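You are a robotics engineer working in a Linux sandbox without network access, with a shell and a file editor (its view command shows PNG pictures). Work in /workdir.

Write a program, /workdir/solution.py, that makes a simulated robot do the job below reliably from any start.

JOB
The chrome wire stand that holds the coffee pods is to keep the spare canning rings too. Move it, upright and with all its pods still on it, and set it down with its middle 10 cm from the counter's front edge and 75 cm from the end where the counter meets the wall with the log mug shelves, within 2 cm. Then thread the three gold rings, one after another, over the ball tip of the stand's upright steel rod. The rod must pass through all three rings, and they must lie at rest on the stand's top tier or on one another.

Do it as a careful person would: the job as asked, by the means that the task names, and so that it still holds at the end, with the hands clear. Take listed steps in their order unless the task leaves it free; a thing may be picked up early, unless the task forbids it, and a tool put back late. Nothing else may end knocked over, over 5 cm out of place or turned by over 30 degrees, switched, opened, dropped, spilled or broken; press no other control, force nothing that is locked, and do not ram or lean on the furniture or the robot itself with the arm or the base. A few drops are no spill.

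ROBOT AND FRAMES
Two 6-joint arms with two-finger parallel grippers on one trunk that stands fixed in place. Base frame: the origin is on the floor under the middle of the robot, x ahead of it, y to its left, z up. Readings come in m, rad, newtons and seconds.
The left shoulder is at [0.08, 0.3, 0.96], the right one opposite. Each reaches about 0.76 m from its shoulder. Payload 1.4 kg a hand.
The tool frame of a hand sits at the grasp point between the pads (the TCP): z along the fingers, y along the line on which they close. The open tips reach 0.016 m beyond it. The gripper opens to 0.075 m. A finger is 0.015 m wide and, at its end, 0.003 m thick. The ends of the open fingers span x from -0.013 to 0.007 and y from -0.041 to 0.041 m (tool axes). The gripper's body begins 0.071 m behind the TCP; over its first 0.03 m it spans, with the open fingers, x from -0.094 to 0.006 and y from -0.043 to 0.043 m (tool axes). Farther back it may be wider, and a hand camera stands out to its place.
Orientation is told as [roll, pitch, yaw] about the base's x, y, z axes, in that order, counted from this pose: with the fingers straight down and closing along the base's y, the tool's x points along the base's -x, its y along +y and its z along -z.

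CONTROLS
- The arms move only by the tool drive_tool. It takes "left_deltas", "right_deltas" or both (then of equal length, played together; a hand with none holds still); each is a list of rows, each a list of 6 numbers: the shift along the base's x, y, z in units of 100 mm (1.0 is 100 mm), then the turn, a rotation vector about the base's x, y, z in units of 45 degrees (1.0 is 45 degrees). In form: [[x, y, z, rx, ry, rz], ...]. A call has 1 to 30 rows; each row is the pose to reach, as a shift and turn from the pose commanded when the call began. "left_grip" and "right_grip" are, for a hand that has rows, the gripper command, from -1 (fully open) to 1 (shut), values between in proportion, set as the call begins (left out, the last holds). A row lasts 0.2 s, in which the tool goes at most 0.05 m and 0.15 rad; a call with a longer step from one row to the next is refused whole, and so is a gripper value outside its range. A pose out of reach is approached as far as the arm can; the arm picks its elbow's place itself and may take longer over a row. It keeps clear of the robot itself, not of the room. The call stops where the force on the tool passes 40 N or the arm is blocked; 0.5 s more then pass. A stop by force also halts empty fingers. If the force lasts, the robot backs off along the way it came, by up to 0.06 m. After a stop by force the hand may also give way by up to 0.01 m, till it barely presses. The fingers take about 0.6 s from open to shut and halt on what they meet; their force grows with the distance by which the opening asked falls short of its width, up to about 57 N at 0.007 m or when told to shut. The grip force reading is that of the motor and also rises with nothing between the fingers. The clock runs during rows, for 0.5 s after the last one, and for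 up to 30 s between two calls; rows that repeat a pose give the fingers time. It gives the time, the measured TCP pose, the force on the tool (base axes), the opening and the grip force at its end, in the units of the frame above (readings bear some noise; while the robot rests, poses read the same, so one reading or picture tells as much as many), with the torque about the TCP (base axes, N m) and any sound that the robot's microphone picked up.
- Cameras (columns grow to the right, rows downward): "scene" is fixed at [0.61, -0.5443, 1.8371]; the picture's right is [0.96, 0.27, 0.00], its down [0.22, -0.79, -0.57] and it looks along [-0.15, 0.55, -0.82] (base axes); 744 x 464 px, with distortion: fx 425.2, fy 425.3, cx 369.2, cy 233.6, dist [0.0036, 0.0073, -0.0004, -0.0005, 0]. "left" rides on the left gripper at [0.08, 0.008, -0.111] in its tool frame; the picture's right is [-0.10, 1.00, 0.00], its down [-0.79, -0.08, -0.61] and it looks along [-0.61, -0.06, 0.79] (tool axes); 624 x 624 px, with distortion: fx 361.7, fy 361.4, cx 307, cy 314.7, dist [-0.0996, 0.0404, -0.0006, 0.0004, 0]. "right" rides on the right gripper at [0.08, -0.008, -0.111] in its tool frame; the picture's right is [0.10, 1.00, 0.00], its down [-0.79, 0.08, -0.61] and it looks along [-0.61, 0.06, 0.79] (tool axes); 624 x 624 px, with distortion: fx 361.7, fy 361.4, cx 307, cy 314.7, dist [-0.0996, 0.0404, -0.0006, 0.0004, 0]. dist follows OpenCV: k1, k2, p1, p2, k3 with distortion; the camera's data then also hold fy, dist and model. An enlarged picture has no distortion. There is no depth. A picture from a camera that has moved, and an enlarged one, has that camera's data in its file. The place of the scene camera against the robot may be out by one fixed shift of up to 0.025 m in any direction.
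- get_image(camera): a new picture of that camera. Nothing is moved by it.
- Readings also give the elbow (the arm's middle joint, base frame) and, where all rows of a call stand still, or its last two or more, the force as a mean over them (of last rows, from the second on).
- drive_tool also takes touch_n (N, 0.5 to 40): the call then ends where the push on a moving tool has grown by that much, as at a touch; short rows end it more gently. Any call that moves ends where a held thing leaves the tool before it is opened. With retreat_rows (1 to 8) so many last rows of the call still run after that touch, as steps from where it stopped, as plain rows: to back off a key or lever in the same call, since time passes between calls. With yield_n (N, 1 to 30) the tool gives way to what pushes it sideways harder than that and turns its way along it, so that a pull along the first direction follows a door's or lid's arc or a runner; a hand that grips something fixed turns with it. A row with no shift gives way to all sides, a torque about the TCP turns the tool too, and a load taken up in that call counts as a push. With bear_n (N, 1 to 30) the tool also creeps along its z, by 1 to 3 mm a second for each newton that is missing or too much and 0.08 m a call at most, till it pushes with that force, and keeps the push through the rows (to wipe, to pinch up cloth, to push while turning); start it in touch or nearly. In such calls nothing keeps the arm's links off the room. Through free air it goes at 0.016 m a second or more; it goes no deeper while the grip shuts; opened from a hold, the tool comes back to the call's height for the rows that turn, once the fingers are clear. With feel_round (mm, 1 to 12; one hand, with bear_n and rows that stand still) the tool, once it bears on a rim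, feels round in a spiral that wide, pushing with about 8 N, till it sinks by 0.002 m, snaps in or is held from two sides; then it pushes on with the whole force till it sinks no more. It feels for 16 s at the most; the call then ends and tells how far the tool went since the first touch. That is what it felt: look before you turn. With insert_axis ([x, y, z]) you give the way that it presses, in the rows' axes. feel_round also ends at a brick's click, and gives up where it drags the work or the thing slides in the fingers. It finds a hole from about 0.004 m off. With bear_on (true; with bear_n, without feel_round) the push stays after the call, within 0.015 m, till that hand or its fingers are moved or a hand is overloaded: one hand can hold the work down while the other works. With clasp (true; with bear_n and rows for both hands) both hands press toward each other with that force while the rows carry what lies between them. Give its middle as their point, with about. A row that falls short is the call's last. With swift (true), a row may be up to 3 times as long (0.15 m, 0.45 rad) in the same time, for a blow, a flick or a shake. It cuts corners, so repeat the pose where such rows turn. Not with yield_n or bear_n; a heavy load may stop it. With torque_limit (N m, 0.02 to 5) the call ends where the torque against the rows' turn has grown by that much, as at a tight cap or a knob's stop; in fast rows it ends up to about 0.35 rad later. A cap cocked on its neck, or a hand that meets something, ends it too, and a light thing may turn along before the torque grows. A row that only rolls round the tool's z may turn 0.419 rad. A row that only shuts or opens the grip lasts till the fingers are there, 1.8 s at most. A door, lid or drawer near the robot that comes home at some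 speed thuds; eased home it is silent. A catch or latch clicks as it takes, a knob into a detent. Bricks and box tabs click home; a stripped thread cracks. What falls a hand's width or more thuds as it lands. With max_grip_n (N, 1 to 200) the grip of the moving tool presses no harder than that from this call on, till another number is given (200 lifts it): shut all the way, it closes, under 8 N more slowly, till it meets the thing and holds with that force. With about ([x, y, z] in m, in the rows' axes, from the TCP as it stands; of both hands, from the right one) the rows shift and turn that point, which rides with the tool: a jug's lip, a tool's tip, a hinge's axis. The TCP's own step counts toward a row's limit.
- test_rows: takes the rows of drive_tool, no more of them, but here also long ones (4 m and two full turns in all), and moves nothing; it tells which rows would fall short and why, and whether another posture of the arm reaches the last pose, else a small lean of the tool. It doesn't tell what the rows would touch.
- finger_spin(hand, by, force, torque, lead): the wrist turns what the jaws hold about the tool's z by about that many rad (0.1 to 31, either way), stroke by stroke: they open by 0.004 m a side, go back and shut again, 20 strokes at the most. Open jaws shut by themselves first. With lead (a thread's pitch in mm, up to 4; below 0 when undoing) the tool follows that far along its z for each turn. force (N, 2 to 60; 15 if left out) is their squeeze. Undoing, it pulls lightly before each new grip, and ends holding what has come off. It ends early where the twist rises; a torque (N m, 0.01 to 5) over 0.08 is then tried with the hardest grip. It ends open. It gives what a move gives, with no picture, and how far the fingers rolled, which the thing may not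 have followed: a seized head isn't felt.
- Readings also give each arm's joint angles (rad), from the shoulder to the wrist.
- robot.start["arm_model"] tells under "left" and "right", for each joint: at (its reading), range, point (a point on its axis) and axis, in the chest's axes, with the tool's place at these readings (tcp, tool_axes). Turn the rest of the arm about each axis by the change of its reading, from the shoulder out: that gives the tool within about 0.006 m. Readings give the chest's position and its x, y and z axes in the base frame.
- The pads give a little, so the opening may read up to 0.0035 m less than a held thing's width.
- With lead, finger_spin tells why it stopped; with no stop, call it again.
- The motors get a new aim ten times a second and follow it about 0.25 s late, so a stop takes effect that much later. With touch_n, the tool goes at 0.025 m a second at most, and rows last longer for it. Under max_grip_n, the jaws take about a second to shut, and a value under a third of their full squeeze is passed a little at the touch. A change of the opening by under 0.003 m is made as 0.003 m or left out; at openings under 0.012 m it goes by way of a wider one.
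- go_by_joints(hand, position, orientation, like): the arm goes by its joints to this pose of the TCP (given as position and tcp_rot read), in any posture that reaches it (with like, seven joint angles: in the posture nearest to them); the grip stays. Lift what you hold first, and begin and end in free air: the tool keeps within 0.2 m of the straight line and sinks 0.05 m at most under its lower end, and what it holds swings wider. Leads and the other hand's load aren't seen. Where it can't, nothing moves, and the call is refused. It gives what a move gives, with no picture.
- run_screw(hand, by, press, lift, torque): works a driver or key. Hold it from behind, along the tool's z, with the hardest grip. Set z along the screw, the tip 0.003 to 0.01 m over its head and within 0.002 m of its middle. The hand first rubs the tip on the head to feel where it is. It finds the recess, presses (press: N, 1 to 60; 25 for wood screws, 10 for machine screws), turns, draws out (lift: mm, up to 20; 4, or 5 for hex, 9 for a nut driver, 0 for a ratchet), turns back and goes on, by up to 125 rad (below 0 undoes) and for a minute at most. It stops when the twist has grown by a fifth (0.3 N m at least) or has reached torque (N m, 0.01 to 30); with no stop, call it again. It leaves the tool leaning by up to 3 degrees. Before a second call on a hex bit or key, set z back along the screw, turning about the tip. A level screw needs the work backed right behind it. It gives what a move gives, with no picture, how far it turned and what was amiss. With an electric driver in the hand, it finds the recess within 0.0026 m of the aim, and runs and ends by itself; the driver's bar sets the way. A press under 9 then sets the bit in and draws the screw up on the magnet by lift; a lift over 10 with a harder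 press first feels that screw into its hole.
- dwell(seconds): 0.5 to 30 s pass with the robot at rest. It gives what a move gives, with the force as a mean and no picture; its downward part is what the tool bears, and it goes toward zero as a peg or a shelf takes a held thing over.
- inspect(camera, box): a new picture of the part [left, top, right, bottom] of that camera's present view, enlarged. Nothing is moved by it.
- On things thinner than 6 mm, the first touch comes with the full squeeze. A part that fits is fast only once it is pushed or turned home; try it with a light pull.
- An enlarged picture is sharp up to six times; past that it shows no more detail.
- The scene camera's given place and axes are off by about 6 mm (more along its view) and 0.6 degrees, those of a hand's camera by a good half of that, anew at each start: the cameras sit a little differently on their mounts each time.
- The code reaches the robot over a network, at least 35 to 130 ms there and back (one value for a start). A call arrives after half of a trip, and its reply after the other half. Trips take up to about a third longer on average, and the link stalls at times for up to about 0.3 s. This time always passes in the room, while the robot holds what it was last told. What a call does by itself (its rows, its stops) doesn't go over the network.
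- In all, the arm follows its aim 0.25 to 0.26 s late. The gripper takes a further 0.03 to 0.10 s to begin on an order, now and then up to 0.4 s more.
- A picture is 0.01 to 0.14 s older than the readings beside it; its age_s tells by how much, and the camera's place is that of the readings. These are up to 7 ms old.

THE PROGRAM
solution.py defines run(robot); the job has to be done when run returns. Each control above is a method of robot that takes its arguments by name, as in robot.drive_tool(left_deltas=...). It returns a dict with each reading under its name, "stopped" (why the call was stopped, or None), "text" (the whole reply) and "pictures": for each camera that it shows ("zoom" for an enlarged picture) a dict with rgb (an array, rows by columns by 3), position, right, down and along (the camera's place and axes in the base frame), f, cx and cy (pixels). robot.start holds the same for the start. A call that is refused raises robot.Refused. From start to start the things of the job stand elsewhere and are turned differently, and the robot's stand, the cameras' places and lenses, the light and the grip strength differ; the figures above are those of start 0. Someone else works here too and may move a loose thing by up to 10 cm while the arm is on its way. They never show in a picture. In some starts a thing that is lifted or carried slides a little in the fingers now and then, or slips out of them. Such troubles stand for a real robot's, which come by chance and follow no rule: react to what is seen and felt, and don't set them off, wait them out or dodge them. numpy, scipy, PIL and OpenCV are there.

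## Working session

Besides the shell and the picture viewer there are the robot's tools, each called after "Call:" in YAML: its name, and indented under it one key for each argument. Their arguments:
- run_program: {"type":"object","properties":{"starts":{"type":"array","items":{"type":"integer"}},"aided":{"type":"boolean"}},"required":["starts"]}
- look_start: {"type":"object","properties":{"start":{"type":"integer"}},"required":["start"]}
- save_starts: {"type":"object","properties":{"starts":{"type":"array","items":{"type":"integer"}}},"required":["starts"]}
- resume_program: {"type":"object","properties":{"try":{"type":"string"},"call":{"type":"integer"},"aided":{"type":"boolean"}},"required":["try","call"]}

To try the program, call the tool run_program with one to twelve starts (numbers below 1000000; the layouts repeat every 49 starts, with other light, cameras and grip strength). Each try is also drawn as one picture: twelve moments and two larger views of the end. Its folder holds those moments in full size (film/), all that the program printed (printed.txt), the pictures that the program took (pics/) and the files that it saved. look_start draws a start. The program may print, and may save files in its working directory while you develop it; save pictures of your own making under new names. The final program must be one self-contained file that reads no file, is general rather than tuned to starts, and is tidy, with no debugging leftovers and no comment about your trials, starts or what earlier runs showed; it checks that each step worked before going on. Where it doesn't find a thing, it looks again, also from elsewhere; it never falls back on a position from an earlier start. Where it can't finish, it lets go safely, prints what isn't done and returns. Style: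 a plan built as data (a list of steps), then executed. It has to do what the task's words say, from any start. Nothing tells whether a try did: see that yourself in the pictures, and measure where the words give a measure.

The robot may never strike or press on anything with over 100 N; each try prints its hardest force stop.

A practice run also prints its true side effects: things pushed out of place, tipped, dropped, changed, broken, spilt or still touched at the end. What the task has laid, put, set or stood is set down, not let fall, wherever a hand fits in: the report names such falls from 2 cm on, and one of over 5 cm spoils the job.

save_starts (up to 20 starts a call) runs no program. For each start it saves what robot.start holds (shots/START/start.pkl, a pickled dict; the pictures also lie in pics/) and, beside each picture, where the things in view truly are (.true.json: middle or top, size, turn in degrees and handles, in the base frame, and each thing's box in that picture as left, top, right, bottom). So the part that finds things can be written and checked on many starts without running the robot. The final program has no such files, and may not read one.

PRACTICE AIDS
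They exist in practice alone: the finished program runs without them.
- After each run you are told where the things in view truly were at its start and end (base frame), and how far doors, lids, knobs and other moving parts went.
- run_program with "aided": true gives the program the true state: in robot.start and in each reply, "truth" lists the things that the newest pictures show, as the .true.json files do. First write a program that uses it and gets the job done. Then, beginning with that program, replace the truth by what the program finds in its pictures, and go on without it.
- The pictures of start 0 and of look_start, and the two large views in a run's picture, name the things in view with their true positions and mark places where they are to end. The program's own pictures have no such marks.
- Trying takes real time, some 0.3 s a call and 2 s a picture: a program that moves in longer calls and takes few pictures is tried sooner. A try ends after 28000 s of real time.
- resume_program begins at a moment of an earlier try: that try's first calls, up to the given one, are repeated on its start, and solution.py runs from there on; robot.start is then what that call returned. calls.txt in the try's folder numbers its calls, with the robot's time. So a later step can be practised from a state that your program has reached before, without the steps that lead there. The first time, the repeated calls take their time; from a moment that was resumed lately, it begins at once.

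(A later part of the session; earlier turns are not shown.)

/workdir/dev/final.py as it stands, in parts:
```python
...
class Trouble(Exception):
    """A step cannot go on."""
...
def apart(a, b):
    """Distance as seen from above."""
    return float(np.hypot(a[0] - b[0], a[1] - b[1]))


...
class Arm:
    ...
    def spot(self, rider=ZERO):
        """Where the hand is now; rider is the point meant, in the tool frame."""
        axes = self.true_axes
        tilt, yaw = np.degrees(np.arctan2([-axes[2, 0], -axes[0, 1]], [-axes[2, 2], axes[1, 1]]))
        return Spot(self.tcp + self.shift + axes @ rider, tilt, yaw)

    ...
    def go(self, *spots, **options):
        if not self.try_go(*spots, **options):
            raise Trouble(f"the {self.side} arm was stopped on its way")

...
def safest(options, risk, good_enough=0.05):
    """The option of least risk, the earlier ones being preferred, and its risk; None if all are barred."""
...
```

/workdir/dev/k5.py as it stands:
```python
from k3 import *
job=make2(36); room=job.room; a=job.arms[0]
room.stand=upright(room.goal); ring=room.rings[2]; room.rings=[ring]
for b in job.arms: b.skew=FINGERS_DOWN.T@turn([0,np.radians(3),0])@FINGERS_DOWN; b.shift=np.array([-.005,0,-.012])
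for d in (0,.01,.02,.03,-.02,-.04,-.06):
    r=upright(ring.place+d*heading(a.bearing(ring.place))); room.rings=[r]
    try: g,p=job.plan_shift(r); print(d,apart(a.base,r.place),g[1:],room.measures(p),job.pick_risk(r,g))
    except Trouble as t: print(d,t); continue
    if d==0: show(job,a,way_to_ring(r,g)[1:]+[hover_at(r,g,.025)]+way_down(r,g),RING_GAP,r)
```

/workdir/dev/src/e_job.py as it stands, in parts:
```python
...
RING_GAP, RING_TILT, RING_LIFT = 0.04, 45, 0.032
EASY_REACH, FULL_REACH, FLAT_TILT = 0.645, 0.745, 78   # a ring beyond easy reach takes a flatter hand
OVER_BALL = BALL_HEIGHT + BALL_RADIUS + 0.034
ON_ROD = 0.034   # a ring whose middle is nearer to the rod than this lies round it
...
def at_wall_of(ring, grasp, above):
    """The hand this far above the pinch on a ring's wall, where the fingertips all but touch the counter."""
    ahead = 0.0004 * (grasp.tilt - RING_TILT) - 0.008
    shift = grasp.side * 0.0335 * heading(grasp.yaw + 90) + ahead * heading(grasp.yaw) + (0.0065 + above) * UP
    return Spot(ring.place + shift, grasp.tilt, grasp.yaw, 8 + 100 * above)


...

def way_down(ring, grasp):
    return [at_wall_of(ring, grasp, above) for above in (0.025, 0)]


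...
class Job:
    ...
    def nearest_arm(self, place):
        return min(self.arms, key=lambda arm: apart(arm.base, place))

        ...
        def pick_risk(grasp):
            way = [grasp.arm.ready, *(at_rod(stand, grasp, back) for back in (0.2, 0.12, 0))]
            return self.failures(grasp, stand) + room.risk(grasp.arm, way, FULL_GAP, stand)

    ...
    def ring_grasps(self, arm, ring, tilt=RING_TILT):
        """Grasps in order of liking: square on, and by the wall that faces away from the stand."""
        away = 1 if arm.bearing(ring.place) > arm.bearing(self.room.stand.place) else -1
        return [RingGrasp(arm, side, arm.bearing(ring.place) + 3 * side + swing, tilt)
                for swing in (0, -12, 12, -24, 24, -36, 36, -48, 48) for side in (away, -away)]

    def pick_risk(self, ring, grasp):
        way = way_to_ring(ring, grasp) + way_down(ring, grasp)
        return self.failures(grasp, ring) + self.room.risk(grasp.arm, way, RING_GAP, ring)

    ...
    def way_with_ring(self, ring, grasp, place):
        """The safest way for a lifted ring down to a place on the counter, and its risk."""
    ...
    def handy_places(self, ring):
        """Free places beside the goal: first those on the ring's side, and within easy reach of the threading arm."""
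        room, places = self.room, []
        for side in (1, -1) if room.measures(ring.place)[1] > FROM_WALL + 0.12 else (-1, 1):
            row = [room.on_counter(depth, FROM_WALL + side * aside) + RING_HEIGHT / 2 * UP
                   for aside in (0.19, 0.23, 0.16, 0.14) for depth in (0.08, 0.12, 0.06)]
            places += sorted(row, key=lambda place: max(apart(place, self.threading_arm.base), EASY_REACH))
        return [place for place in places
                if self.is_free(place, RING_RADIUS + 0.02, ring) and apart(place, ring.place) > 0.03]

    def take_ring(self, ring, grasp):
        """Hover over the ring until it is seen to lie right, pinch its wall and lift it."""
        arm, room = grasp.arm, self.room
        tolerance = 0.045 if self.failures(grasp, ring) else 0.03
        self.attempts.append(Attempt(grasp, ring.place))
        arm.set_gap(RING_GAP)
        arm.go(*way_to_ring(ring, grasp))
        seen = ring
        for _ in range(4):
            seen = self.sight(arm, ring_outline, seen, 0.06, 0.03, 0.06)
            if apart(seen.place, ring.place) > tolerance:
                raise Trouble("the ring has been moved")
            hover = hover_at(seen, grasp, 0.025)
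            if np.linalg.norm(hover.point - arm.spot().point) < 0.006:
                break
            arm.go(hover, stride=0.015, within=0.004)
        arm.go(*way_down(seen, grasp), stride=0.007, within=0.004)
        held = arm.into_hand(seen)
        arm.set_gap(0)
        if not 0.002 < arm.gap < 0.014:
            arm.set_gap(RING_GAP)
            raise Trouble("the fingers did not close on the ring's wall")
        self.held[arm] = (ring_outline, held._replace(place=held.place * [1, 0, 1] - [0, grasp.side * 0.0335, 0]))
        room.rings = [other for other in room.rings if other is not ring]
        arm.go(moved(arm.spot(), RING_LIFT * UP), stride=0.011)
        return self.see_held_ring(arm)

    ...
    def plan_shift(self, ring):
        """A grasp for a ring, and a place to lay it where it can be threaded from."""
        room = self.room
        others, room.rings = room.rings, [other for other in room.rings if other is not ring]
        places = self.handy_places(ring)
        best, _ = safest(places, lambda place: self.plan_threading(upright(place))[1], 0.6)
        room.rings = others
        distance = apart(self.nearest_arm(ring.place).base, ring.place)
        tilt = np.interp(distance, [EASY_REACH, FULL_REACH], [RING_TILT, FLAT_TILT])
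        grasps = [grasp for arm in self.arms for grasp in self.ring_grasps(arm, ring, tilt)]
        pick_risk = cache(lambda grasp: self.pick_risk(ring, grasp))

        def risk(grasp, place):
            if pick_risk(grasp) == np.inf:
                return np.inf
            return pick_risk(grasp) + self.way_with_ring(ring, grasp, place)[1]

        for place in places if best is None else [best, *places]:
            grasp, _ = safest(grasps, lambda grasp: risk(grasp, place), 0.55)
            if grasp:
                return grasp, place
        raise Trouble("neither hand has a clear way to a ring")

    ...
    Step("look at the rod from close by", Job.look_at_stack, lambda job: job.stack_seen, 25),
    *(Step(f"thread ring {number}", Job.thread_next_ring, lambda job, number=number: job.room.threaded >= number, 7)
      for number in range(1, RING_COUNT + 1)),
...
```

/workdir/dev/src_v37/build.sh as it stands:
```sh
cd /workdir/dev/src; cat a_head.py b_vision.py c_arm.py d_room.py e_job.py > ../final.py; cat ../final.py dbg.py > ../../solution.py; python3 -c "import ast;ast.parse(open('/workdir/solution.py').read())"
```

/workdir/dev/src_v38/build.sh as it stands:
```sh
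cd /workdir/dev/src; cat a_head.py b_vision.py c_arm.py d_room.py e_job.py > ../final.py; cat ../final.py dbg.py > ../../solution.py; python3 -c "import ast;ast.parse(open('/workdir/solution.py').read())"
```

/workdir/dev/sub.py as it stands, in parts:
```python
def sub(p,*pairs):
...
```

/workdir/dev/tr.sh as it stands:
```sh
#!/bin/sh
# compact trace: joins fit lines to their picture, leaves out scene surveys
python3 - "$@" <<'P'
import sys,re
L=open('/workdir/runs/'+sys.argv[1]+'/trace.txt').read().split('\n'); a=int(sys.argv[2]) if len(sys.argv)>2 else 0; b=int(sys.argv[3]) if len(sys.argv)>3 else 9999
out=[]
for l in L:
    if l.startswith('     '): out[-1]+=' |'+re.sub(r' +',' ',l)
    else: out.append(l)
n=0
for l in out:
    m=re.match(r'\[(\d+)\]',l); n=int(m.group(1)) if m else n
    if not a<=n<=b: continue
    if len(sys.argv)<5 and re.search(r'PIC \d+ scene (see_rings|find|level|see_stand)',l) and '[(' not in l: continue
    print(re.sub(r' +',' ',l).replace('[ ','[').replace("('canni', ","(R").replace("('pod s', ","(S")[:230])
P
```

```bash
cd /workdir; sh dev/tr.sh 042_start36 155 311 | cut -c1-200
```

```text
[155] t=195.0 look_at_stack l n=3 [551 284 1154] t49 y-2 g74.9 F[6 0 5] m6/1 
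[156] t=196.7 look_at_stack l n=5 [467 259 1163] t44 y-7 g74.9 F[-5 1 -6] m3/0 
[157] PIC 64 left sight<orient [(R[0.605, 0.247, 1.101], 0), (R[0.605, 0.247, 1.086], 0)] | stand 0.67 [603 251 905] d[0 -4 -5] lean[0.1 -0. ] err[2 3 -5]
[158] PIC 65 left see_top_ring<look_at_stack | ring_ 0.73 [605 254 1101] d[2 -1 16] lean[1.6 -0.4] err[0 7 0] | ring_ 0.73 [605 254 1101] d[2 -1 1] lean[1.6 -0.4] err[0 7 0] | ring_ 0.73 [605 254 1101
[159] t=202.2 withdraw l n=19 [200 157 930] t17 y-48 g74.9 F[0 -1 2] m3/1 
[165] t=207.8 take_ring l n=3 [200 157 930] t17 y-48 g39.9 F[0 1 1] m0/0 
[166] t=213.1 take_ring l n=24 [630 45 995] t48 y-25 g39.9 F[1 0 2] m5/0 
[167] PIC 70 left sight<take_ring | ring_ 0.80 [728 44 923] d[2 -1 5] lean[-0.2 0.2] err[3 2 6]
[168] t=214.6 take_ring l n=3 [628 42 976] t47 y-26 g39.9 F[7 -3 2] m9/1 
[169] t=215.6 take_ring l n=2 [629 44 975] t47 y-25 g39.9 F[5 -2 0] m11/1 
[170] t=216.5 take_ring l n=2 [628 42 976] t47 y-26 g39.9 F[6 -3 0] m13/1 
[171] PIC 71 left sight<take_ring | ring_ 0.75 [726 42 918] d[-1 -2 1] lean[0.1 0. ] err[1 0 1]
[172] t=222.6 take_ring l n=26 [727 -5 950] t78 y-24 g39.9 F[3 -1 3] m30/5 
[173] t=223.5 take_ring l n=2 [727 -3 950] t77 y-24 g39.9 F[-5 2 1] m30/5 
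[174] t=224.4 take_ring l n=2 [725 -5 950] t76 y-24 g39.9 F[-9 4 2] m39/6 
[175] t=225.8 take_ring l n=3 [725 -4 948] t76 y-24 g0.0 F[-7 4 2] m37/5 
[176] t=227.2 take_ring l n=3 [724 -6 948] t76 y-24 g40.0 F[-6 3 3] m38/5 
!!! thread ring 3: the fingers did not close on the ring's wall
[177] PIC 72 scene stand_has_moved<let_go [(R[0.723, 0.046, 0.918], 0)]
[178] t=233.8 withdraw l n=30 [215 143 982] t23 y-48 g40.0 F[2 -2 3] m1/0 
[179] t=235.0 withdraw l n=3 [200 156 935] t17 y-48 g40.0 F[1 0 2] m3/0 
[181] PIC 73 scene see_stand<find [(R[0.723, 0.046, 0.917], 0)] | stand 0.61 [603 253 912] d[-1 -2 2] lean[-0.1 -0. ] err[1 5 2] | PODS 4
[185] t=238.3 look_at_stack l n=3 [200 157 935] t17 y-48 g75.0 F[0 0 0] m0/0 
[186] t=242.3 look_at_stack l n=17 [469 266 1159] t42 y-5 g75.0 F[-4 -1 -5] m3/1 
[187] PIC 77 left sight<orient | stand 0.68 [616 254 916] d[12 -1 6] lean[-2.3 -3. ] err[10 -1 6]
[188] PIC 78 left see_top_ring<look_at_stack | ring_ 0.73 [605 254 1101] d[2 -1 16] lean[1.5 -0.4] err[0 7 0] | ring_ 0.73 [605 254 1101] d[2 -1 1] lean[1.5 -0.4] err[0 7 0] | ring_ 0.73 [605 254 1101
[189] t=247.7 withdraw l n=19 [199 157 929] t17 y-47 g75.0 F[0 -2 2] m2/0 
[191] t=252.0 take_ring l n=3 [199 157 929] t17 y-47 g40.0 F[0 1 0] m0/0 
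[192] t=257.6 take_ring l n=25 [628 25 990] t51 y-12 g40.0 F[1 0 1] m4/1 
[193] PIC 79 left sight<take_ring | ring_ 0.83 [727 49 924] d[3 0 7] lean[-0.2 0.6] err[4 3 7]
[194] t=259.1 take_ring l n=3 [630 25 980] t50 y-12 g40.0 F[-8 3 -1] m5/0 
[195] PIC 80 left sight<take_ring | ring_ 0.83 [727 50 917] d[0 0 -1] lean[-0. -0.] err[4 4 0]
[196] t=264.6 take_ring l n=23 [736 1 950] t76 y-11 g40.0 F[3 -2 1] m28/5 
[197] t=265.6 take_ring l n=2 [732 -1 950] t75 y-11 g40.0 F[-4 3 1] m34/5 
[198] t=266.6 take_ring l n=2 [734 1 950] t76 y-11 g40.0 F[-2 -1 3] m47/7 
[199] t=268.1 take_ring l n=3 [734 5 947] t75 y-10 g0.0 F[1 0 3] m45/7 
[200] t=269.7 take_ring l n=3 [731 -2 948] t75 y-11 g40.0 F[-4 2 3] m46/7 
!!! thread ring 3: the fingers did not close on the ring's wall
[201] PIC 81 scene stand_has_moved<let_go [(R[0.723, 0.05, 0.918], 0)]
[202] t=276.4 withdraw l n=30 [214 143 980] t23 y-46 g40.0 F[1 -1 2] m1/0 
[203] t=277.6 withdraw l n=3 [200 155 934] t17 y-46 g40.0 F[0 -1 2] m2/0 
[205] PIC 82 scene see_stand<find [(R[0.722, 0.05, 0.917], 0)] | stand 0.61 [603 253 912] d[-1 -2 2] lean[-0.1 -0. ] err[1 5 2] | PODS 4
[209] t=281.2 look_at_stack l n=3 [200 155 934] t17 y-46 g75.0 F[-1 0 0] m0/0 
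[210] t=285.2 look_at_stack l n=17 [468 267 1160] t42 y-5 g75.0 F[-4 0 -4] m3/1 
[211] PIC 86 left sight<orient | stand 0.68 [615 255 916] d[12 -1 6] lean[-2.3 -3. ] err[9 0 6]
[212] PIC 87 left see_top_ring<look_at_stack | ring_ 0.73 [606 254 1100] d[2 -1 16] lean[1.3 -0.5] err[1 7 -1] | ring_ 0.73 [606 254 1101] d[2 -1 1] lean[1.3 -0.5] err[1 7 0] | ring_ 0.73 [605 254 110
[213] t=291.4 withdraw l n=20 [200 157 930] t17 y-47 g75.0 F[0 -1 3] m4/0 
[215] t=297.3 take_ring l n=3 [200 156 931] t17 y-47 g40.0 F[0 0 1] m0/0 
[216] t=303.4 take_ring l n=27 [637 6 993] t59 y1 g40.0 F[-7 5 -2] m7/1 
[217] PIC 88 left sight<take_ring | ring_ 0.86 [727 55 925] d[3 2 8] lean[-0.2 1.1] err[5 5 8]
[218] t=305.7 take_ring l n=6 [637 11 970] t56 y0 g40.0 F[7 -5 1] m3/1 
[219] t=306.7 take_ring l n=2 [637 10 982] t57 y1 g40.0 F[7 -4 1] m13/1 
[220] PIC 89 left sight<take_ring | ring_ 0.88 [726 55 919] d[0 -2 1] lean[-0.2 0.1] err[4 5 2]
!!! thread ring 3: the left hand cannot reach [0.73 0.02 0.92]
[221] PIC 90 scene stand_has_moved<let_go 
[222] t=313.6 withdraw l n=29 [202 157 938] t17 y-46 g40.0 F[-1 0 1] m4/0 
[228] t=317.3 look_at_stack l n=3 [202 157 939] t17 y-46 g75.0 F[0 0 0] m0/0 
[229] t=321.1 look_at_stack l n=16 [469 269 1158] t42 y-5 g75.0 F[-4 -1 -5] m1/1 
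[230] PIC 95 left sight<orient | stand 0.67 [615 254 916] d[12 -1 6] lean[-2.4 -3.1] err[9 0 6]
[231] PIC 96 left see_top_ring<look_at_stack | ring_ 0.74 [606 254 1100] d[3 -1 15] lean[1.3 -0.5] err[1 7 -1] | ring_ 0.74 [606 254 1100] d[3 -1 0] lean[1.3 -0.5] err[1 7 -1] | ring_ 0.75 [606 254 11
[232] t=327.0 withdraw l n=20 [200 156 927] t17 y-47 g75.0 F[0 1 1] m1/0 
[234] t=334.9 take_ring l n=3 [200 156 928] t17 y-47 g40.0 F[-1 0 0] m0/0 
[235] t=340.2 take_ring l n=24 [631 50 994] t48 y-24 g40.0 F[-7 3 -2] m7/1 
[236] PIC 97 left sight<take_ring | ring_ 0.83 [725 51 923] d[2 -2 5] lean[-0.1 0.1] err[3 1 6]
[237] t=341.7 take_ring l n=3 [630 46 974] t47 y-24 g40.0 F[3 -1 2] m4/0 
[238] t=342.7 take_ring l n=2 [630 48 977] t47 y-24 g40.0 F[-4 2 -3] m6/1 
[239] PIC 98 left sight<take_ring | ring_ 0.77 [725 50 918] d[0 -2 0] lean[-0.1 0. ] err[3 0 1]
[240] t=348.6 take_ring l n=25 [720 3 936] t73 y-23 g40.0 F[-9 5 0] m16/2 
[241] t=349.6 take_ring l n=2 [720 5 936] t72 y-23 g40.0 F[-14 7 0] m15/2 
[242] t=350.5 take_ring l n=2 [720 4 936] t73 y-22 g40.0 F[4 -2 4] m25/3 
[243] t=351.9 take_ring l n=3 [722 2 942] t74 y-23 g5.9 F[4 -1 3] m32/4 
[244] t=353.5 take_ring l n=5 [722 1 986] t74 y-23 g5.9 F[11 -4 2] m3/0 
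[245] t=356.0 shift_ring l n=10 [681 82 962] t71 y-3 g5.8 F[12 -5 -1] m11/1 
[246] t=358.0 lay_ring l n=7 [682 81 940] t73 y-3 g5.8 F[1 -1 2] m15/1 
[247] t=359.3 lay_ring l n=3 [682 81 939] t73 y-3 g19.8 F[0 0 2] m14/2 
[248] t=361.9 lay_ring l n=10 [632 84 975] t73 y-3 g19.8 F[5 -1 0] m8/1 
[249] t=367.3 withdraw l n=24 [199 157 935] t17 y-47 g19.8 F[0 0 0] m3/0 
[251] PIC 99 scene see_stand<find [(R[0.694, 0.117, 0.917], 0)] | stand 0.61 [603 253 912] d[-1 -2 2] lean[-0.1 -0. ] err[1 5 2] | PODS 4
[255] t=371.5 take_ring l n=3 [199 157 935] t17 y-47 g39.8 F[0 0 0] m0/0 
[256] t=377.7 take_ring l n=28 [687 76 967] t57 y-7 g39.8 F[-5 1 0] m7/1 
[257] PIC 103 left sight<take_ring | ring_ 0.82 [698 125 921] d[2 4 3] lean[0.5 0.4] err[4 8 4]
[258] t=379.6 take_ring l n=5 [694 80 960] t56 y-7 g39.8 F[5 -2 2] m5/0 
[259] PIC 104 left sight<take_ring | ring_ 0.82 [699 125 918] d[1 -1 0] lean[-0.3 0. ] err[5 8 1]
!!! thread ring 3: the left hand cannot reach [0.69 0.09 0.92]
[260] PIC 105 scene stand_has_moved<let_go | stand 0.27 [602 253 914] d[-1 -2 4] lean[-0.1 -0.5] err[1 4 4]
[261] t=387.0 withdraw l n=30 [207 149 963] t20 y-46 g39.8 F[-2 0 -2] m2/0 
[262] t=388.0 withdraw l n=2 [201 156 940] t17 y-46 g39.8 F[-1 -1 1] m5/0 
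[268] t=391.5 look_at_stack l n=3 [200 156 940] t17 y-46 g74.8 F[0 1 0] m0/0 
[269] t=395.3 look_at_stack l n=16 [468 267 1158] t42 y-5 g74.8 F[-4 0 -4] m3/1 
[270] PIC 110 left sight<orient | stand 0.67 [615 254 916] d[12 -1 6] lean[-2.3 -3. ] err[9 0 6]
[271] PIC 111 left see_top_ring<look_at_stack | ring_ 0.74 [606 254 1100] d[3 -1 16] lean[1.3 -0.5] err[1 7 -1] | ring_ 0.73 [606 254 1100] d[2 -1 1] lean[1.4 -0.5] err[1 7 -1] | ring_ 0.73 [606 254 1
[272] t=401.1 withdraw l n=20 [199 156 930] t17 y-47 g74.8 F[1 0 2] m3/0 
[274] t=404.8 take_ring l n=3 [199 156 929] t17 y-47 g39.8 F[0 0 -1] m0/0 
[275] t=411.0 take_ring l n=28 [692 74 969] t57 y-7 g39.8 F[-14 6 -3] m7/1 
[276] PIC 112 left sight<take_ring | ring_ 0.83 [699 125 926] d[3 4 8] lean[0.1 0.4] err[5 8 9]
[277] t=413.1 take_ring l n=6 [693 80 956] t56 y-7 g39.8 F[-7 3 0] m4/0 
[278] PIC 113 left sight<take_ring | ring_ 0.81 [698 124 918] d[-1 0 0] lean[-0. 0.] err[4 7 1]
!!! thread ring 3: the left hand cannot reach [0.69 0.09 0.92]
[279] PIC 114 scene stand_has_moved<let_go | stand 0.28 [603 253 913] d[-1 -2 3] lean[-0.1 -0.1] err[1 5 3]
[280] t=420.6 withdraw l n=30 [201 155 938] t17 y-46 g39.8 F[-2 2 0] m3/0 
[286] t=424.2 look_at_stack l n=3 [201 156 938] t17 y-46 g74.8 F[0 0 0] m0/0 
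[287] t=428.1 look_at_stack l n=17 [468 267 1159] t42 y-5 g74.8 F[-3 1 -4] m2/1 
[288] PIC 119 left sight<orient | stand 0.68 [615 254 916] d[12 -1 6] lean[-2.4 -3.1] err[9 0 6]
[289] PIC 120 left see_top_ring<look_at_stack | ring_ 0.73 [606 254 1100] d[2 -1 16] lean[1.6 -0.4] err[1 7 -1] | ring_ 0.73 [606 254 1100] d[2 -1 1] lean[1.6 -0.4] err[1 7 -1] | ring_ 0.73 [605 254 1
[290] t=434.0 withdraw l n=20 [201 156 928] t17 y-47 g74.8 F[1 -1 2] m3/1 
[292] t=440.5 take_ring l n=3 [202 156 928] t17 y-47 g39.8 F[1 0 1] m0/0 
[293] t=446.5 take_ring l n=27 [669 71 974] t57 y5 g39.8 F[0 1 0] m6/1 
[294] PIC 121 left sight<take_ring | ring_ 0.80 [698 126 925] d[3 5 8] lean[-0.1 1.1] err[4 9 8]
[295] t=448.4 take_ring l n=5 [668 78 961] t54 y5 g39.8 F[2 -1 1] m6/1 
[296] t=449.5 take_ring l n=2 [670 76 966] t56 y5 g39.8 F[6 -3 -1] m13/1 
[297] PIC 122 left sight<take_ring | ring_ 0.83 [697 124 919] d[-1 -3 1] lean[-0.1 -0. ] err[3 7 2]
[298] t=452.5 take_ring l n=10 [702 77 938] t60 y5 g39.8 F[-2 1 1] m10/1 
[299] t=454.2 take_ring l n=3 [703 76 938] t60 y5 g6.0 F[0 0 2] m11/1 
[300] t=455.6 take_ring l n=4 [704 76 974] t64 y5 g6.0 F[1 0 -2] m7/1 
[301] t=458.2 shift_ring l n=10 [700 51 970] t60 y-21 g6.0 F[-5 2 -2] m2/0 
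[302] t=460.6 lay_ring l n=9 [702 48 940] t61 y-21 g6.0 F[7 -2 2] m2/0 
[303] t=461.7 lay_ring l n=3 [702 48 940] t61 y-21 g20.1 F[4 -2 0] m2/0 
[304] t=464.7 lay_ring l n=12 [655 67 974] t60 y-21 g20.1 F[8 -2 1] m10/1 
[305] t=471.3 withdraw l n=30 [223 137 1008] t25 y-46 g20.1 F[2 -2 1] m2/1 
[306] t=472.6 withdraw l n=4 [200 156 938] t17 y-46 g20.1 F[0 0 0] m2/0 
[308] PIC 123 scene see_stand<find [(R[0.716, 0.082, 0.917], 0)] | stand 0.61 [603 253 912] d[-1 -2 2] lean[-0.1 -0. ] err[1 5 2] | PODS 4
!!! Not done: thread ring 3
END calls 311 pics 127 cpu 74
```

```bash
cd /workdir; for s in 232 330 379 477 526; do echo == $s; n=$(grep "shift_ring l" runs/042_start$s/trace.txt | head -1 | sed 's/^\[\([0-9]*\)\].*/\1/'); sh dev/tr.sh 042_start$s $((n-10)) $((n+34)) | grep -v "withdraw\|PIC.*scene" | cut -c1-170 | head -28; done
```

```text
== 232
[183] t=257.9 take_ring l n=3 [200 158 937] t17 y-47 g40.0 F[0 1 -1] m1/0 
[184] t=263.3 take_ring l n=24 [630 45 1003] t49 y-24 g40.0 F[-13 5 -4] m6/1 
[185] PIC 81 left sight<take_ring | ring_ 0.82 [737 41 922] d[0 1 4] lean[-0.2 0.1] err[12 -1 5]
[186] t=265.2 take_ring l n=4 [626 43 982] t47 y-25 g40.0 F[6 -4 0] m9/1 
[187] t=266.3 take_ring l n=2 [627 45 984] t47 y-24 g40.0 F[0 0 -2] m14/2 
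[188] PIC 82 left sight<take_ring | ring_ 0.79 [736 41 919] d[0 0 1] lean[0.1 0. ] err[11 -1 2]
[189] t=272.4 take_ring l n=25 [712 4 940] t71 y-23 g40.0 F[2 0 3] m9/1 
[190] t=274.1 take_ring l n=3 [714 2 945] t73 y-23 g4.1 F[-1 0 1] m15/2 
[191] t=275.6 take_ring l n=4 [713 3 973] t72 y-23 g4.2 F[-2 2 -2] m13/1 
[192] t=278.0 shift_ring l n=9 [671 84 964] t71 y-3 g4.1 F[3 -1 -1] m12/2 
[193] t=280.1 lay_ring l n=7 [671 82 942] t72 y-3 g4.1 F[0 0 2] m13/1 
[194] t=282.0 lay_ring l n=3 [671 82 942] t72 y-3 g20.2 F[-2 0 2] m13/1 
[195] t=284.6 lay_ring l n=10 [621 85 978] t72 y-3 g20.2 F[4 -1 -1] m7/1 
[202] t=295.0 take_ring l n=3 [200 156 946] t18 y-47 g40.0 F[0 0 1] m0/0 
[203] t=300.9 take_ring l n=26 [672 80 984] t54 y-7 g40.0 F[-7 3 -2] m6/1 
[204] PIC 87 left sight<take_ring | ring_ 0.80 [692 122 917] d[-1 5 -1] lean[0.1 0.3] err[12 4 0]
[205] t=302.8 take_ring l n=4 [668 84 964] t50 y-7 g40.0 F[-9 4 -1] m8/1 
[206] PIC 88 left sight<take_ring | ring_ 0.82 [693 121 917] d[1 -1 -1] lean[0. 0.1] err[13 3 0]
[207] t=305.7 take_ring l n=9 [670 82 938] t49 y-8 g40.0 F[1 0 1] m8/1 
[208] t=307.3 take_ring l n=3 [670 82 938] t49 y-8 g4.8 F[-7 2 0] m8/1 
[209] t=308.8 take_ring l n=4 [668 82 965] t51 y-8 g4.6 F[8 -2 1] m14/1 
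[210] PIC 89 left see_held_ring<take_ring [(R[0.679, 0.12, 0.943], 3)] | ring_ 0.69 [691 120 945] d[0 1 0] lean[-3.4 -0.6] err[12 0 2]
[211] t=311.3 thread l n=7 [636 62 960] t46 y-22 g4.6 F[8 -3 1] m11/1 
[212] PIC 90 left see_held_ring<thread [(R[0.653, 0.097, 0.939], 2)] | ring_ 0.72 [666 97 940] d[0 1 0] lean[1.1 -1.2] err[13 0 1]
[214] t=317.0 thread l n=21 [583 210 1207] t63 y-9 g4.6 F[5 -2 4] m7/1 
[215] PIC 92 left see_held_ring<thread [(R[0.598, 0.24, 1.188], 15)] | ring_ 0.67 [607 247 1188] d[0 0 0] lean[-14.3 2.2] err[9 7 0]
[216] PIC 93 left orient_by_ball<thread | tip_o 0.59 [609 254 910] d[0 8 0] lean[0. 0.] err[11 7 0]
[217] t=320.1 thread l n=8 [583 217 1220] t64 y-9 g4.6 F[0 -1 2] m3/0 
== 330
[164] t=207.4 take_ring l n=2 [634 46 994] t49 y-25 g40.0 F[7 -4 2] m8/1 
[165] t=208.3 take_ring l n=2 [627 48 978] t46 y-25 g40.0 F[-14 6 -4] m2/0 
[166] PIC 72 left sight<take_ring | ring_ 0.74 [735 45 917] d[0 0 -1] lean[-0. -0.1] err[10 3 0]
[167] t=209.6 take_ring l n=2 [633 46 995] t49 y-25 g40.0 F[-11 6 -4] m3/1 
[168] t=210.6 take_ring l n=2 [628 48 980] t46 y-25 g40.0 F[-7 3 -3] m6/1 
[169] t=211.6 take_ring l n=2 [632 46 982] t48 y-25 g40.0 F[-4 3 -4] m14/1 
[170] PIC 73 left sight<take_ring | ring_ 0.77 [735 43 918] d[0 -1 1] lean[-0.2 0. ] err[10 1 1]
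[171] t=217.4 take_ring l n=25 [717 6 941] t72 y-23 g40.0 F[1 -1 2] m11/1 
[172] t=219.0 take_ring l n=3 [718 6 943] t72 y-23 g5.6 F[1 0 2] m13/1 
[173] t=220.3 take_ring l n=4 [717 7 973] t72 y-23 g5.6 F[-3 2 -2] m11/1 
[174] t=222.7 shift_ring l n=9 [673 89 966] t71 y-4 g5.6 F[6 -3 1] m12/2 
[175] t=224.7 lay_ring l n=7 [671 87 940] t72 y-4 g5.6 F[1 1 2] m9/1 
[176] t=226.0 lay_ring l n=3 [671 87 940] t72 y-3 g20.6 F[-1 0 2] m9/1 
[177] t=228.6 lay_ring l n=10 [621 90 975] t72 y-4 g20.6 F[6 -2 0] m8/1 
[185] t=238.5 take_ring l n=3 [201 159 946] t18 y-47 g39.4 F[0 0 0] m0/0 
[186] t=244.3 take_ring l n=26 [673 91 982] t53 y-7 g39.4 F[-8 3 -3] m5/1 
[187] PIC 79 left sight<take_ring | ring_ 0.83 [689 131 917] d[0 4 0] lean[0.2 0.7] err[8 7 0]
[188] t=245.9 take_ring l n=3 [670 95 960] t50 y-8 g39.4 F[-4 1 0] m7/1 
[189] t=246.8 take_ring l n=2 [671 93 965] t51 y-7 g39.4 F[0 0 1] m3/0 
[190] PIC 80 left sight<take_ring | ring_ 0.81 [688 129 918] d[-1 -3 0] lean[0.1 0.1] err[7 5 1]
[191] t=249.4 take_ring l n=8 [671 90 942] t49 y-7 g39.4 F[-8 3 -1] m6/1 
[192] t=250.9 take_ring l n=3 [671 90 942] t49 y-7 g4.0 F[-3 1 0] m6/1 
[193] t=252.3 take_ring l n=4 [670 90 965] t51 y-7 g4.0 F[3 -2 0] m13/1 
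[194] PIC 81 left see_held_ring<take_ring [(R[0.677, 0.129, 0.939], 2)] | ring_ 0.70 [685 133 940] d[-3 4 -1] lean[-2.7 -0.5] err[8 4 1]
[195] t=254.4 thread l n=6 [635 69 966] t46 y-22 g4.0 F[9 -3 1] m10/1 
[196] PIC 82 left see_held_ring<thread [(R[0.649, 0.105, 0.941], 2)] | ring_ 0.75 [659 108 941] d[1 0 0] lean[1.4 -1.6] err[10 3 0]
[198] t=259.9 thread l n=21 [581 214 1225] t65 y-9 g4.0 F[2 0 2] m3/0 
[199] PIC 84 left see_held_ring<thread [(R[0.594, 0.245, 1.201], 16)] | ring_ 0.62 [600 256 1201] d[1 0 0] lean[-15.4 1.8] err[6 11 0]
== 379
[190] t=243.3 take_ring l n=24 [630 45 1000] t48 y-24 g40.0 F[-4 1 -1] m7/1 
[191] PIC 86 left sight<take_ring | ring_ 0.82 [705 61 922] d[1 -1 4] lean[-0.3 0. ] err[-20 19 5]
[192] t=245.3 take_ring l n=5 [627 43 978] t47 y-25 g40.0 F[9 -3 2] m9/1 
[193] t=246.3 take_ring l n=2 [626 44 979] t47 y-24 g40.0 F[-2 0 -3] m13/1 
[194] PIC 87 left sight<take_ring | ring_ 0.75 [704 60 918] d[-1 -2 0] lean[0. 0.1] err[-21 18 1]
[195] t=252.5 take_ring l n=26 [718 -2 937] t73 y-23 g40.0 F[-4 2 0] m14/1 
[196] t=253.4 take_ring l n=2 [720 0 937] t73 y-23 g40.0 F[-9 4 0] m11/1 
[197] t=254.4 take_ring l n=2 [719 -3 937] t73 y-23 g40.0 F[-2 1 2] m20/2 
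[198] t=255.8 take_ring l n=3 [720 -5 946] t75 y-23 g4.8 F[-5 2 2] m30/3 
[199] t=257.4 take_ring l n=5 [719 -5 976] t74 y-24 g4.4 F[-1 1 -2] m11/1 
[200] t=259.8 shift_ring l n=9 [678 84 962] t72 y-3 g4.4 F[9 -3 -2] m11/1 
[201] t=261.8 lay_ring l n=7 [679 80 944] t75 y-3 g4.4 F[0 0 4] m18/2 
[202] t=263.2 lay_ring l n=3 [679 80 940] t74 y-3 g20.4 F[-1 1 2] m14/1 
[203] t=265.8 lay_ring l n=10 [630 84 975] t74 y-3 g20.4 F[5 -2 -1] m9/1 
[212] t=276.4 take_ring l n=3 [203 160 937] t17 y-46 g40.3 F[0 0 0] m0/0 
[213] t=282.6 take_ring l n=28 [685 76 978] t57 y-7 g40.3 F[-9 4 -2] m8/1 
[214] PIC 94 left sight<take_ring | ring_ 0.81 [671 143 919] d[0 5 1] lean[0.1 0.3] err[-20 26 2]
[215] t=284.6 take_ring l n=5 [686 81 962] t54 y-7 g40.3 F[-2 0 0] m8/1 
[216] PIC 95 left sight<take_ring | ring_ 0.80 [670 143 917] d[-1 0 0] lean[0.2 0.1] err[-21 26 0]
[217] t=287.8 take_ring l n=11 [685 81 937] t52 y-7 g40.3 F[-11 4 -2] m7/1 
[218] t=289.2 take_ring l n=3 [685 80 938] t52 y-7 g4.4 F[-9 3 0] m8/1 
[219] t=290.6 take_ring l n=4 [683 80 976] t55 y-7 g4.4 F[-3 2 -1] m2/1 
[220] PIC 96 left see_held_ring<take_ring [(R[0.692, 0.117, 0.955], 3)] | ring_ 0.73 [671 141 956] d[2 -1 -1] lean[-3.4 0.4] err[-21 24 1]
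[221] t=292.7 thread l n=6 [638 62 962] t46 y-22 g4.4 F[15 -5 3] m11/1 
[222] PIC 97 left see_held_ring<thread [(R[0.652, 0.098, 0.941], 6)] | ring_ 0.72 [631 119 940] d[-1 1 0] lean[5.5 -2.2] err[-21 21 -1]
[224] t=298.1 thread l n=20 [583 210 1215] t64 y-9 g4.4 F[3 -1 2] m5/1 
[225] PIC 99 left see_held_ring<thread [(R[0.595, 0.241, 1.196], 12)] | ring_ 0.58 [569 272 1196] d[-4 4 -1] lean[-10.7 1.8] err[-26 31 0] | ring_ 0.57 [572 273 1196] d[-
[226] PIC 100 left orient_by_ball<thread | tip_o 0.53 [579 275 910] d[4 8 0] lean[0. 0.] err[-18 30 0]
== 477
[158] t=199.3 take_ring l n=3 [201 159 934] t17 y-47 g39.8 F[1 0 -1] m0/0 
[159] t=204.8 take_ring l n=24 [630 50 996] t48 y-25 g39.8 F[-14 6 -4] m4/0 
[160] PIC 69 left sight<take_ring | ring_ 0.82 [739 40 922] d[2 -1 4] lean[-0.1 0.3] err[14 -2 5]
[161] t=206.2 take_ring l n=3 [628 46 978] t47 y-25 g39.8 F[2 0 -1] m9/1 
[162] t=207.2 take_ring l n=2 [629 48 983] t48 y-25 g39.8 F[-4 2 -1] m3/0 
[163] PIC 70 left sight<take_ring | ring_ 0.79 [738 41 918] d[-1 0 0] lean[0.1 -0. ] err[13 -1 1]
[164] t=213.1 take_ring l n=25 [717 6 937] t72 y-24 g39.8 F[3 -1 1] m12/1 
[165] t=214.7 take_ring l n=3 [718 4 948] t74 y-24 g5.9 F[-5 2 2] m23/2 
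[166] t=216.0 take_ring l n=4 [718 4 978] t73 y-24 g5.9 F[-6 3 -3] m11/1 
[167] t=218.3 shift_ring l n=9 [675 92 963] t71 y-3 g5.9 F[6 -2 0] m11/1 
[168] t=220.3 lay_ring l n=7 [676 88 941] t73 y-4 g5.9 F[0 1 3] m15/1 
[169] t=221.7 lay_ring l n=3 [675 88 940] t73 y-4 g19.9 F[-1 1 2] m13/1 
[170] t=224.2 lay_ring l n=10 [625 92 976] t73 y-4 g19.9 F[5 -2 0] m8/1 
[177] t=233.6 take_ring l n=3 [202 157 939] t18 y-47 g39.8 F[0 0 -1] m0/0 
[178] t=239.9 take_ring l n=28 [680 92 976] t54 y-7 g39.8 F[-13 5 -3] m8/1 
[179] PIC 75 left sight<take_ring | ring_ 0.84 [699 127 918] d[-1 1 0] lean[0.1 0.4] err[12 2 1]
[180] t=241.7 take_ring l n=4 [675 95 949] t50 y-7 g39.8 F[-13 4 -2] m2/0 
[181] t=242.6 take_ring l n=2 [682 90 960] t53 y-7 g39.8 F[10 -4 1] m4/0 
[182] t=243.6 take_ring l n=2 [680 93 961] t52 y-7 g39.8 F[4 -3 0] m10/1 
[183] PIC 76 left sight<take_ring | ring_ 0.84 [700 127 919] d[1 0 2] lean[-0.1 0.1] err[13 2 2]
[184] t=246.3 take_ring l n=9 [680 92 937] t51 y-7 g39.8 F[-2 0 2] m10/1 
[185] t=247.9 take_ring l n=3 [680 92 937] t51 y-7 g4.7 F[-1 0 2] m10/1 
[186] t=249.2 take_ring l n=4 [678 91 963] t52 y-7 g4.7 F[2 -2 -1] m15/2 
[187] PIC 77 left see_held_ring<take_ring [(R[0.686, 0.129, 0.942], 2)] | ring_ 0.71 [699 129 942] d[1 3 -2] lean[-1.9 -0.5] err[13 0 0]
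[188] t=251.5 thread l n=7 [637 67 963] t46 y-22 g4.7 F[3 -1 0] m11/1 
[189] PIC 78 left see_held_ring<thread [(R[0.651, 0.103, 0.942], 4)] | ring_ 0.75 [664 100 940] d[-1 0 1] lean[3.6 -1.9] err[13 -3 -2]
[191] t=256.9 thread l n=21 [582 213 1213] t63 y-10 g4.7 F[-2 0 -3] m6/1 
[192] PIC 80 left see_held_ring<thread [(R[0.595, 0.244, 1.194], 13)] | ring_ 0.63 [604 250 1193] d[-1 1 1] lean[-11.9 1.5] err[9 6 -1]
== 526
[164] t=208.4 take_ring l n=3 [199 159 937] t17 y-47 g39.7 F[0 0 0] m0/0 
[165] t=214.1 take_ring l n=24 [630 45 998] t48 y-25 g39.7 F[-12 5 -5] m2/0 
[166] PIC 75 left sight<take_ring | ring_ 0.80 [724 42 921] d[0 -2 4] lean[-0.2 0.3] err[-1 0 4]
[167] t=215.7 take_ring l n=3 [626 41 978] t47 y-26 g39.7 F[14 -7 3] m11/1 
[168] t=216.7 take_ring l n=2 [626 43 985] t48 y-25 g39.7 F[2 -1 -1] m13/1 
[169] PIC 76 left sight<take_ring | ring_ 0.76 [723 42 919] d[-1 0 1] lean[-0.2 -0.1] err[-2 0 2]
[170] t=222.6 take_ring l n=25 [715 0 937] t73 y-24 g39.7 F[1 0 2] m10/1 
[171] t=224.0 take_ring l n=3 [718 -3 946] t74 y-24 g5.5 F[1 -1 2] m20/2 
[172] t=225.4 take_ring l n=4 [717 -2 977] t74 y-24 g5.5 F[-2 1 -2] m10/1 
[173] t=227.7 shift_ring l n=9 [675 82 962] t72 y-4 g5.5 F[6 -3 -1] m13/1 
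[174] t=229.7 lay_ring l n=7 [676 82 942] t73 y-4 g5.5 F[0 -1 3] m15/2 
[175] t=231.1 lay_ring l n=3 [676 82 939] t73 y-4 g19.6 F[-3 0 2] m13/1 
[176] t=233.7 lay_ring l n=10 [627 86 973] t73 y-4 g19.6 F[5 -2 -1] m10/1 
[186] t=244.9 take_ring l n=3 [200 157 942] t18 y-48 g39.5 F[0 0 0] m0/0 
[187] t=251.2 take_ring l n=28 [680 81 978] t55 y-8 g39.5 F[-13 5 -3] m4/0 
[188] PIC 84 left sight<take_ring | ring_ 0.81 [687 122 918] d[0 3 0] lean[0.3 0.5] err[-1 5 1]
[189] t=252.9 take_ring l n=4 [680 82 970] t54 y-8 g39.5 F[-1 0 2] m12/1 
[190] t=253.9 take_ring l n=2 [678 81 961] t53 y-8 g39.5 F[-13 5 -3] m6/1 
[191] PIC 85 left sight<take_ring | ring_ 0.79 [687 119 917] d[-1 -4 0] lean[0.1 -0. ] err[-1 2 0]
[192] t=256.9 take_ring l n=10 [680 77 937] t52 y-8 g39.5 F[-14 4 -3] m9/1 
[193] t=258.5 take_ring l n=3 [680 77 937] t51 y-9 g4.7 F[-8 3 0] m9/1 
[194] t=259.9 take_ring l n=4 [679 77 968] t54 y-9 g4.7 F[-7 4 -2] m9/1 
[195] PIC 86 left see_held_ring<take_ring [(R[0.688, 0.115, 0.948], 2)] | ring_ 0.70 [686 119 949] d[0 -1 0] lean[-2.5 -0.6] err[-2 4 1]
[196] t=262.2 thread l n=7 [640 67 962] t46 y-23 g4.7 F[7 -4 2] m9/1 
[197] PIC 87 left see_held_ring<thread [(R[0.654, 0.101, 0.942], 5)] | ring_ 0.70 [652 105 942] d[0 0 0] lean[4.3 -2.3] err[-2 4 0]
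[199] t=268.3 thread l n=21 [589 214 1206] t63 y-10 g4.7 F[10 -2 8] m9/1 
[200] PIC 89 left see_held_ring<thread [(R[0.6, 0.246, 1.187], 12)] | ring_ 0.56 [593 257 1187] d[-3 3 -1] lean[-10.3 -0. ] err[-7 11 0] | ring_ 0.57 [591 258 1187] d[-6 
[201] PIC 90 left orient_by_ball<thread | tip_o 0.53 [598 258 910] d[2 5 0] lean[0. 0.] err[0 10 0]
```

```bash
cd /workdir/dev; python3 - <<'E'
from sub import sub
sub('e_job.py',
('''EASY_REACH, FULL_REACH, FLAT_TILT = 0.645, 0.745, 78   # a ring beyond easy reach takes a flatter hand
''','''EASY_REACH, FLAT_TILTS = 0.63, (53, 61, 69)   # a ring beyond easy reach takes a flatter hand
'''),
('ahead = 0.0004 * (grasp.tilt - RING_TILT) - 0.008','ahead = 0.0002 * (grasp.tilt - RING_TILT) - 0.008'),
('''def way_down(ring, grasp):
    return [at_wall_of(ring, grasp, above) for above in (0.025, 0)]
''','''def way_down(ring, grasp, more_leeway=0):
    spots = at_wall_of(ring, grasp, 0.025), at_wall_of(ring, grasp, 0)
    return [spot._replace(leeway=spot.leeway + more_leeway) for spot in spots]
'''),
('arm.go(*way_down(seen, grasp), stride=0.007, within=0.004)','arm.go(*way_down(seen, grasp, 4), stride=0.007, within=0.004)'),
('for aside in (0.19, 0.23, 0.16, 0.14) for','for aside in (0.19, 0.23, 0.16, 0.13) for'),
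(('        distance = apart(self.nearest_arm(ring.place).base, ring.place)','        raise Trouble("neither hand has a clear way to a ring")'),
'''        for tilt in (RING_TILT, *FLAT_TILTS):
            picks = {grasp: risk for arm in self.arms for grasp in self.ring_grasps(arm, ring, tilt)
                     if (risk := self.pick_risk(ring, grasp)) < np.inf}
            for place in places if best is None else [best, *places]:
                grasp, _ = safest(picks, lambda grasp: picks[grasp] + self.way_with_ring(ring, grasp, place)[1], 0.55)
                if grasp:
                    return grasp, place
'''),
('lambda job, number=number: job.room.threaded >= number, 7)','lambda job, number=number: job.room.threaded >= number, 9)'),
)
E
sh build.sh; time python3 k5.py; awk 'length>120' final.py
```

```text
0 0.7176997143652768 (-1, -24.051266964378776, 53) [0.06  0.88  0.007] 0.0
    [ 594   66 1023] t43 [ 0.41  0.86  0.55  0.99  1.57 -0.01] elbow [ 262  212 1133] cl 43
    [ 616   56 1013] t46 [ 0.41  0.9   0.55  0.88  1.57 -0.01] elbow [ 268  209 1124] cl 46
    [ 637   47 1003] t50 [ 0.41  0.94  0.56  0.76  1.56 -0.  ] elbow [ 274  206 1115] cl 53
    [659  37 993] t54 [ 0.41  1.    0.55  0.65  1.56 -0.  ] elbow [ 281  203 1104] cl 61
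    [681  27 983] t59 [ 0.41  1.04  0.56  0.51  1.56 -0.  ] elbow [ 288  200 1093] cl 66
    [681  27 968] t58 [ 0.41  1.07  0.56  0.51  1.56 -0.  ] elbow [ 290  199 1088] cl 60
    [696  21 964] t61 [ 0.41  1.1   0.55  0.42  1.56 -0.  ] elbow [ 294  197 1079] cl 48
    [710  14 960] t65 [ 0.41  1.14  0.55  0.31  1.56 -0.  ] elbow [ 298  196 1071] cl 36
    [710  14 935] t64 [ 0.41  1.17  0.56  0.3   1.56 -0.  ] elbow [ 302  194 1062] cl 31
0.01 0.7276997143652768 (-1, -24.051266964378772, 61) [0.06  0.88  0.007] 0.0
0.02 0.7376997143652768 (-1, -24.051266964378776, 61) [0.06  0.88  0.007] 0.01959257812186234
0.03 0.7476997143652768 (-1, -24.051266964378776, 69) [0.06  0.88  0.007] 0.1480848397250718
-0.02 0.6976997143652769 (-1, -24.051266964378776, 53) [0.06  0.88  0.007] 0.0
-0.04 0.6776997143652768 (-1, -24.05126696437878, 45) [0.06  0.88  0.007] 0.0
-0.06 0.6576997143652769 (-1, -24.051266964378776, 45) [0.06  0.88  0.007] 0.0
real	1m10.239s
user	1m7.710s
sys	0m0.135s
```

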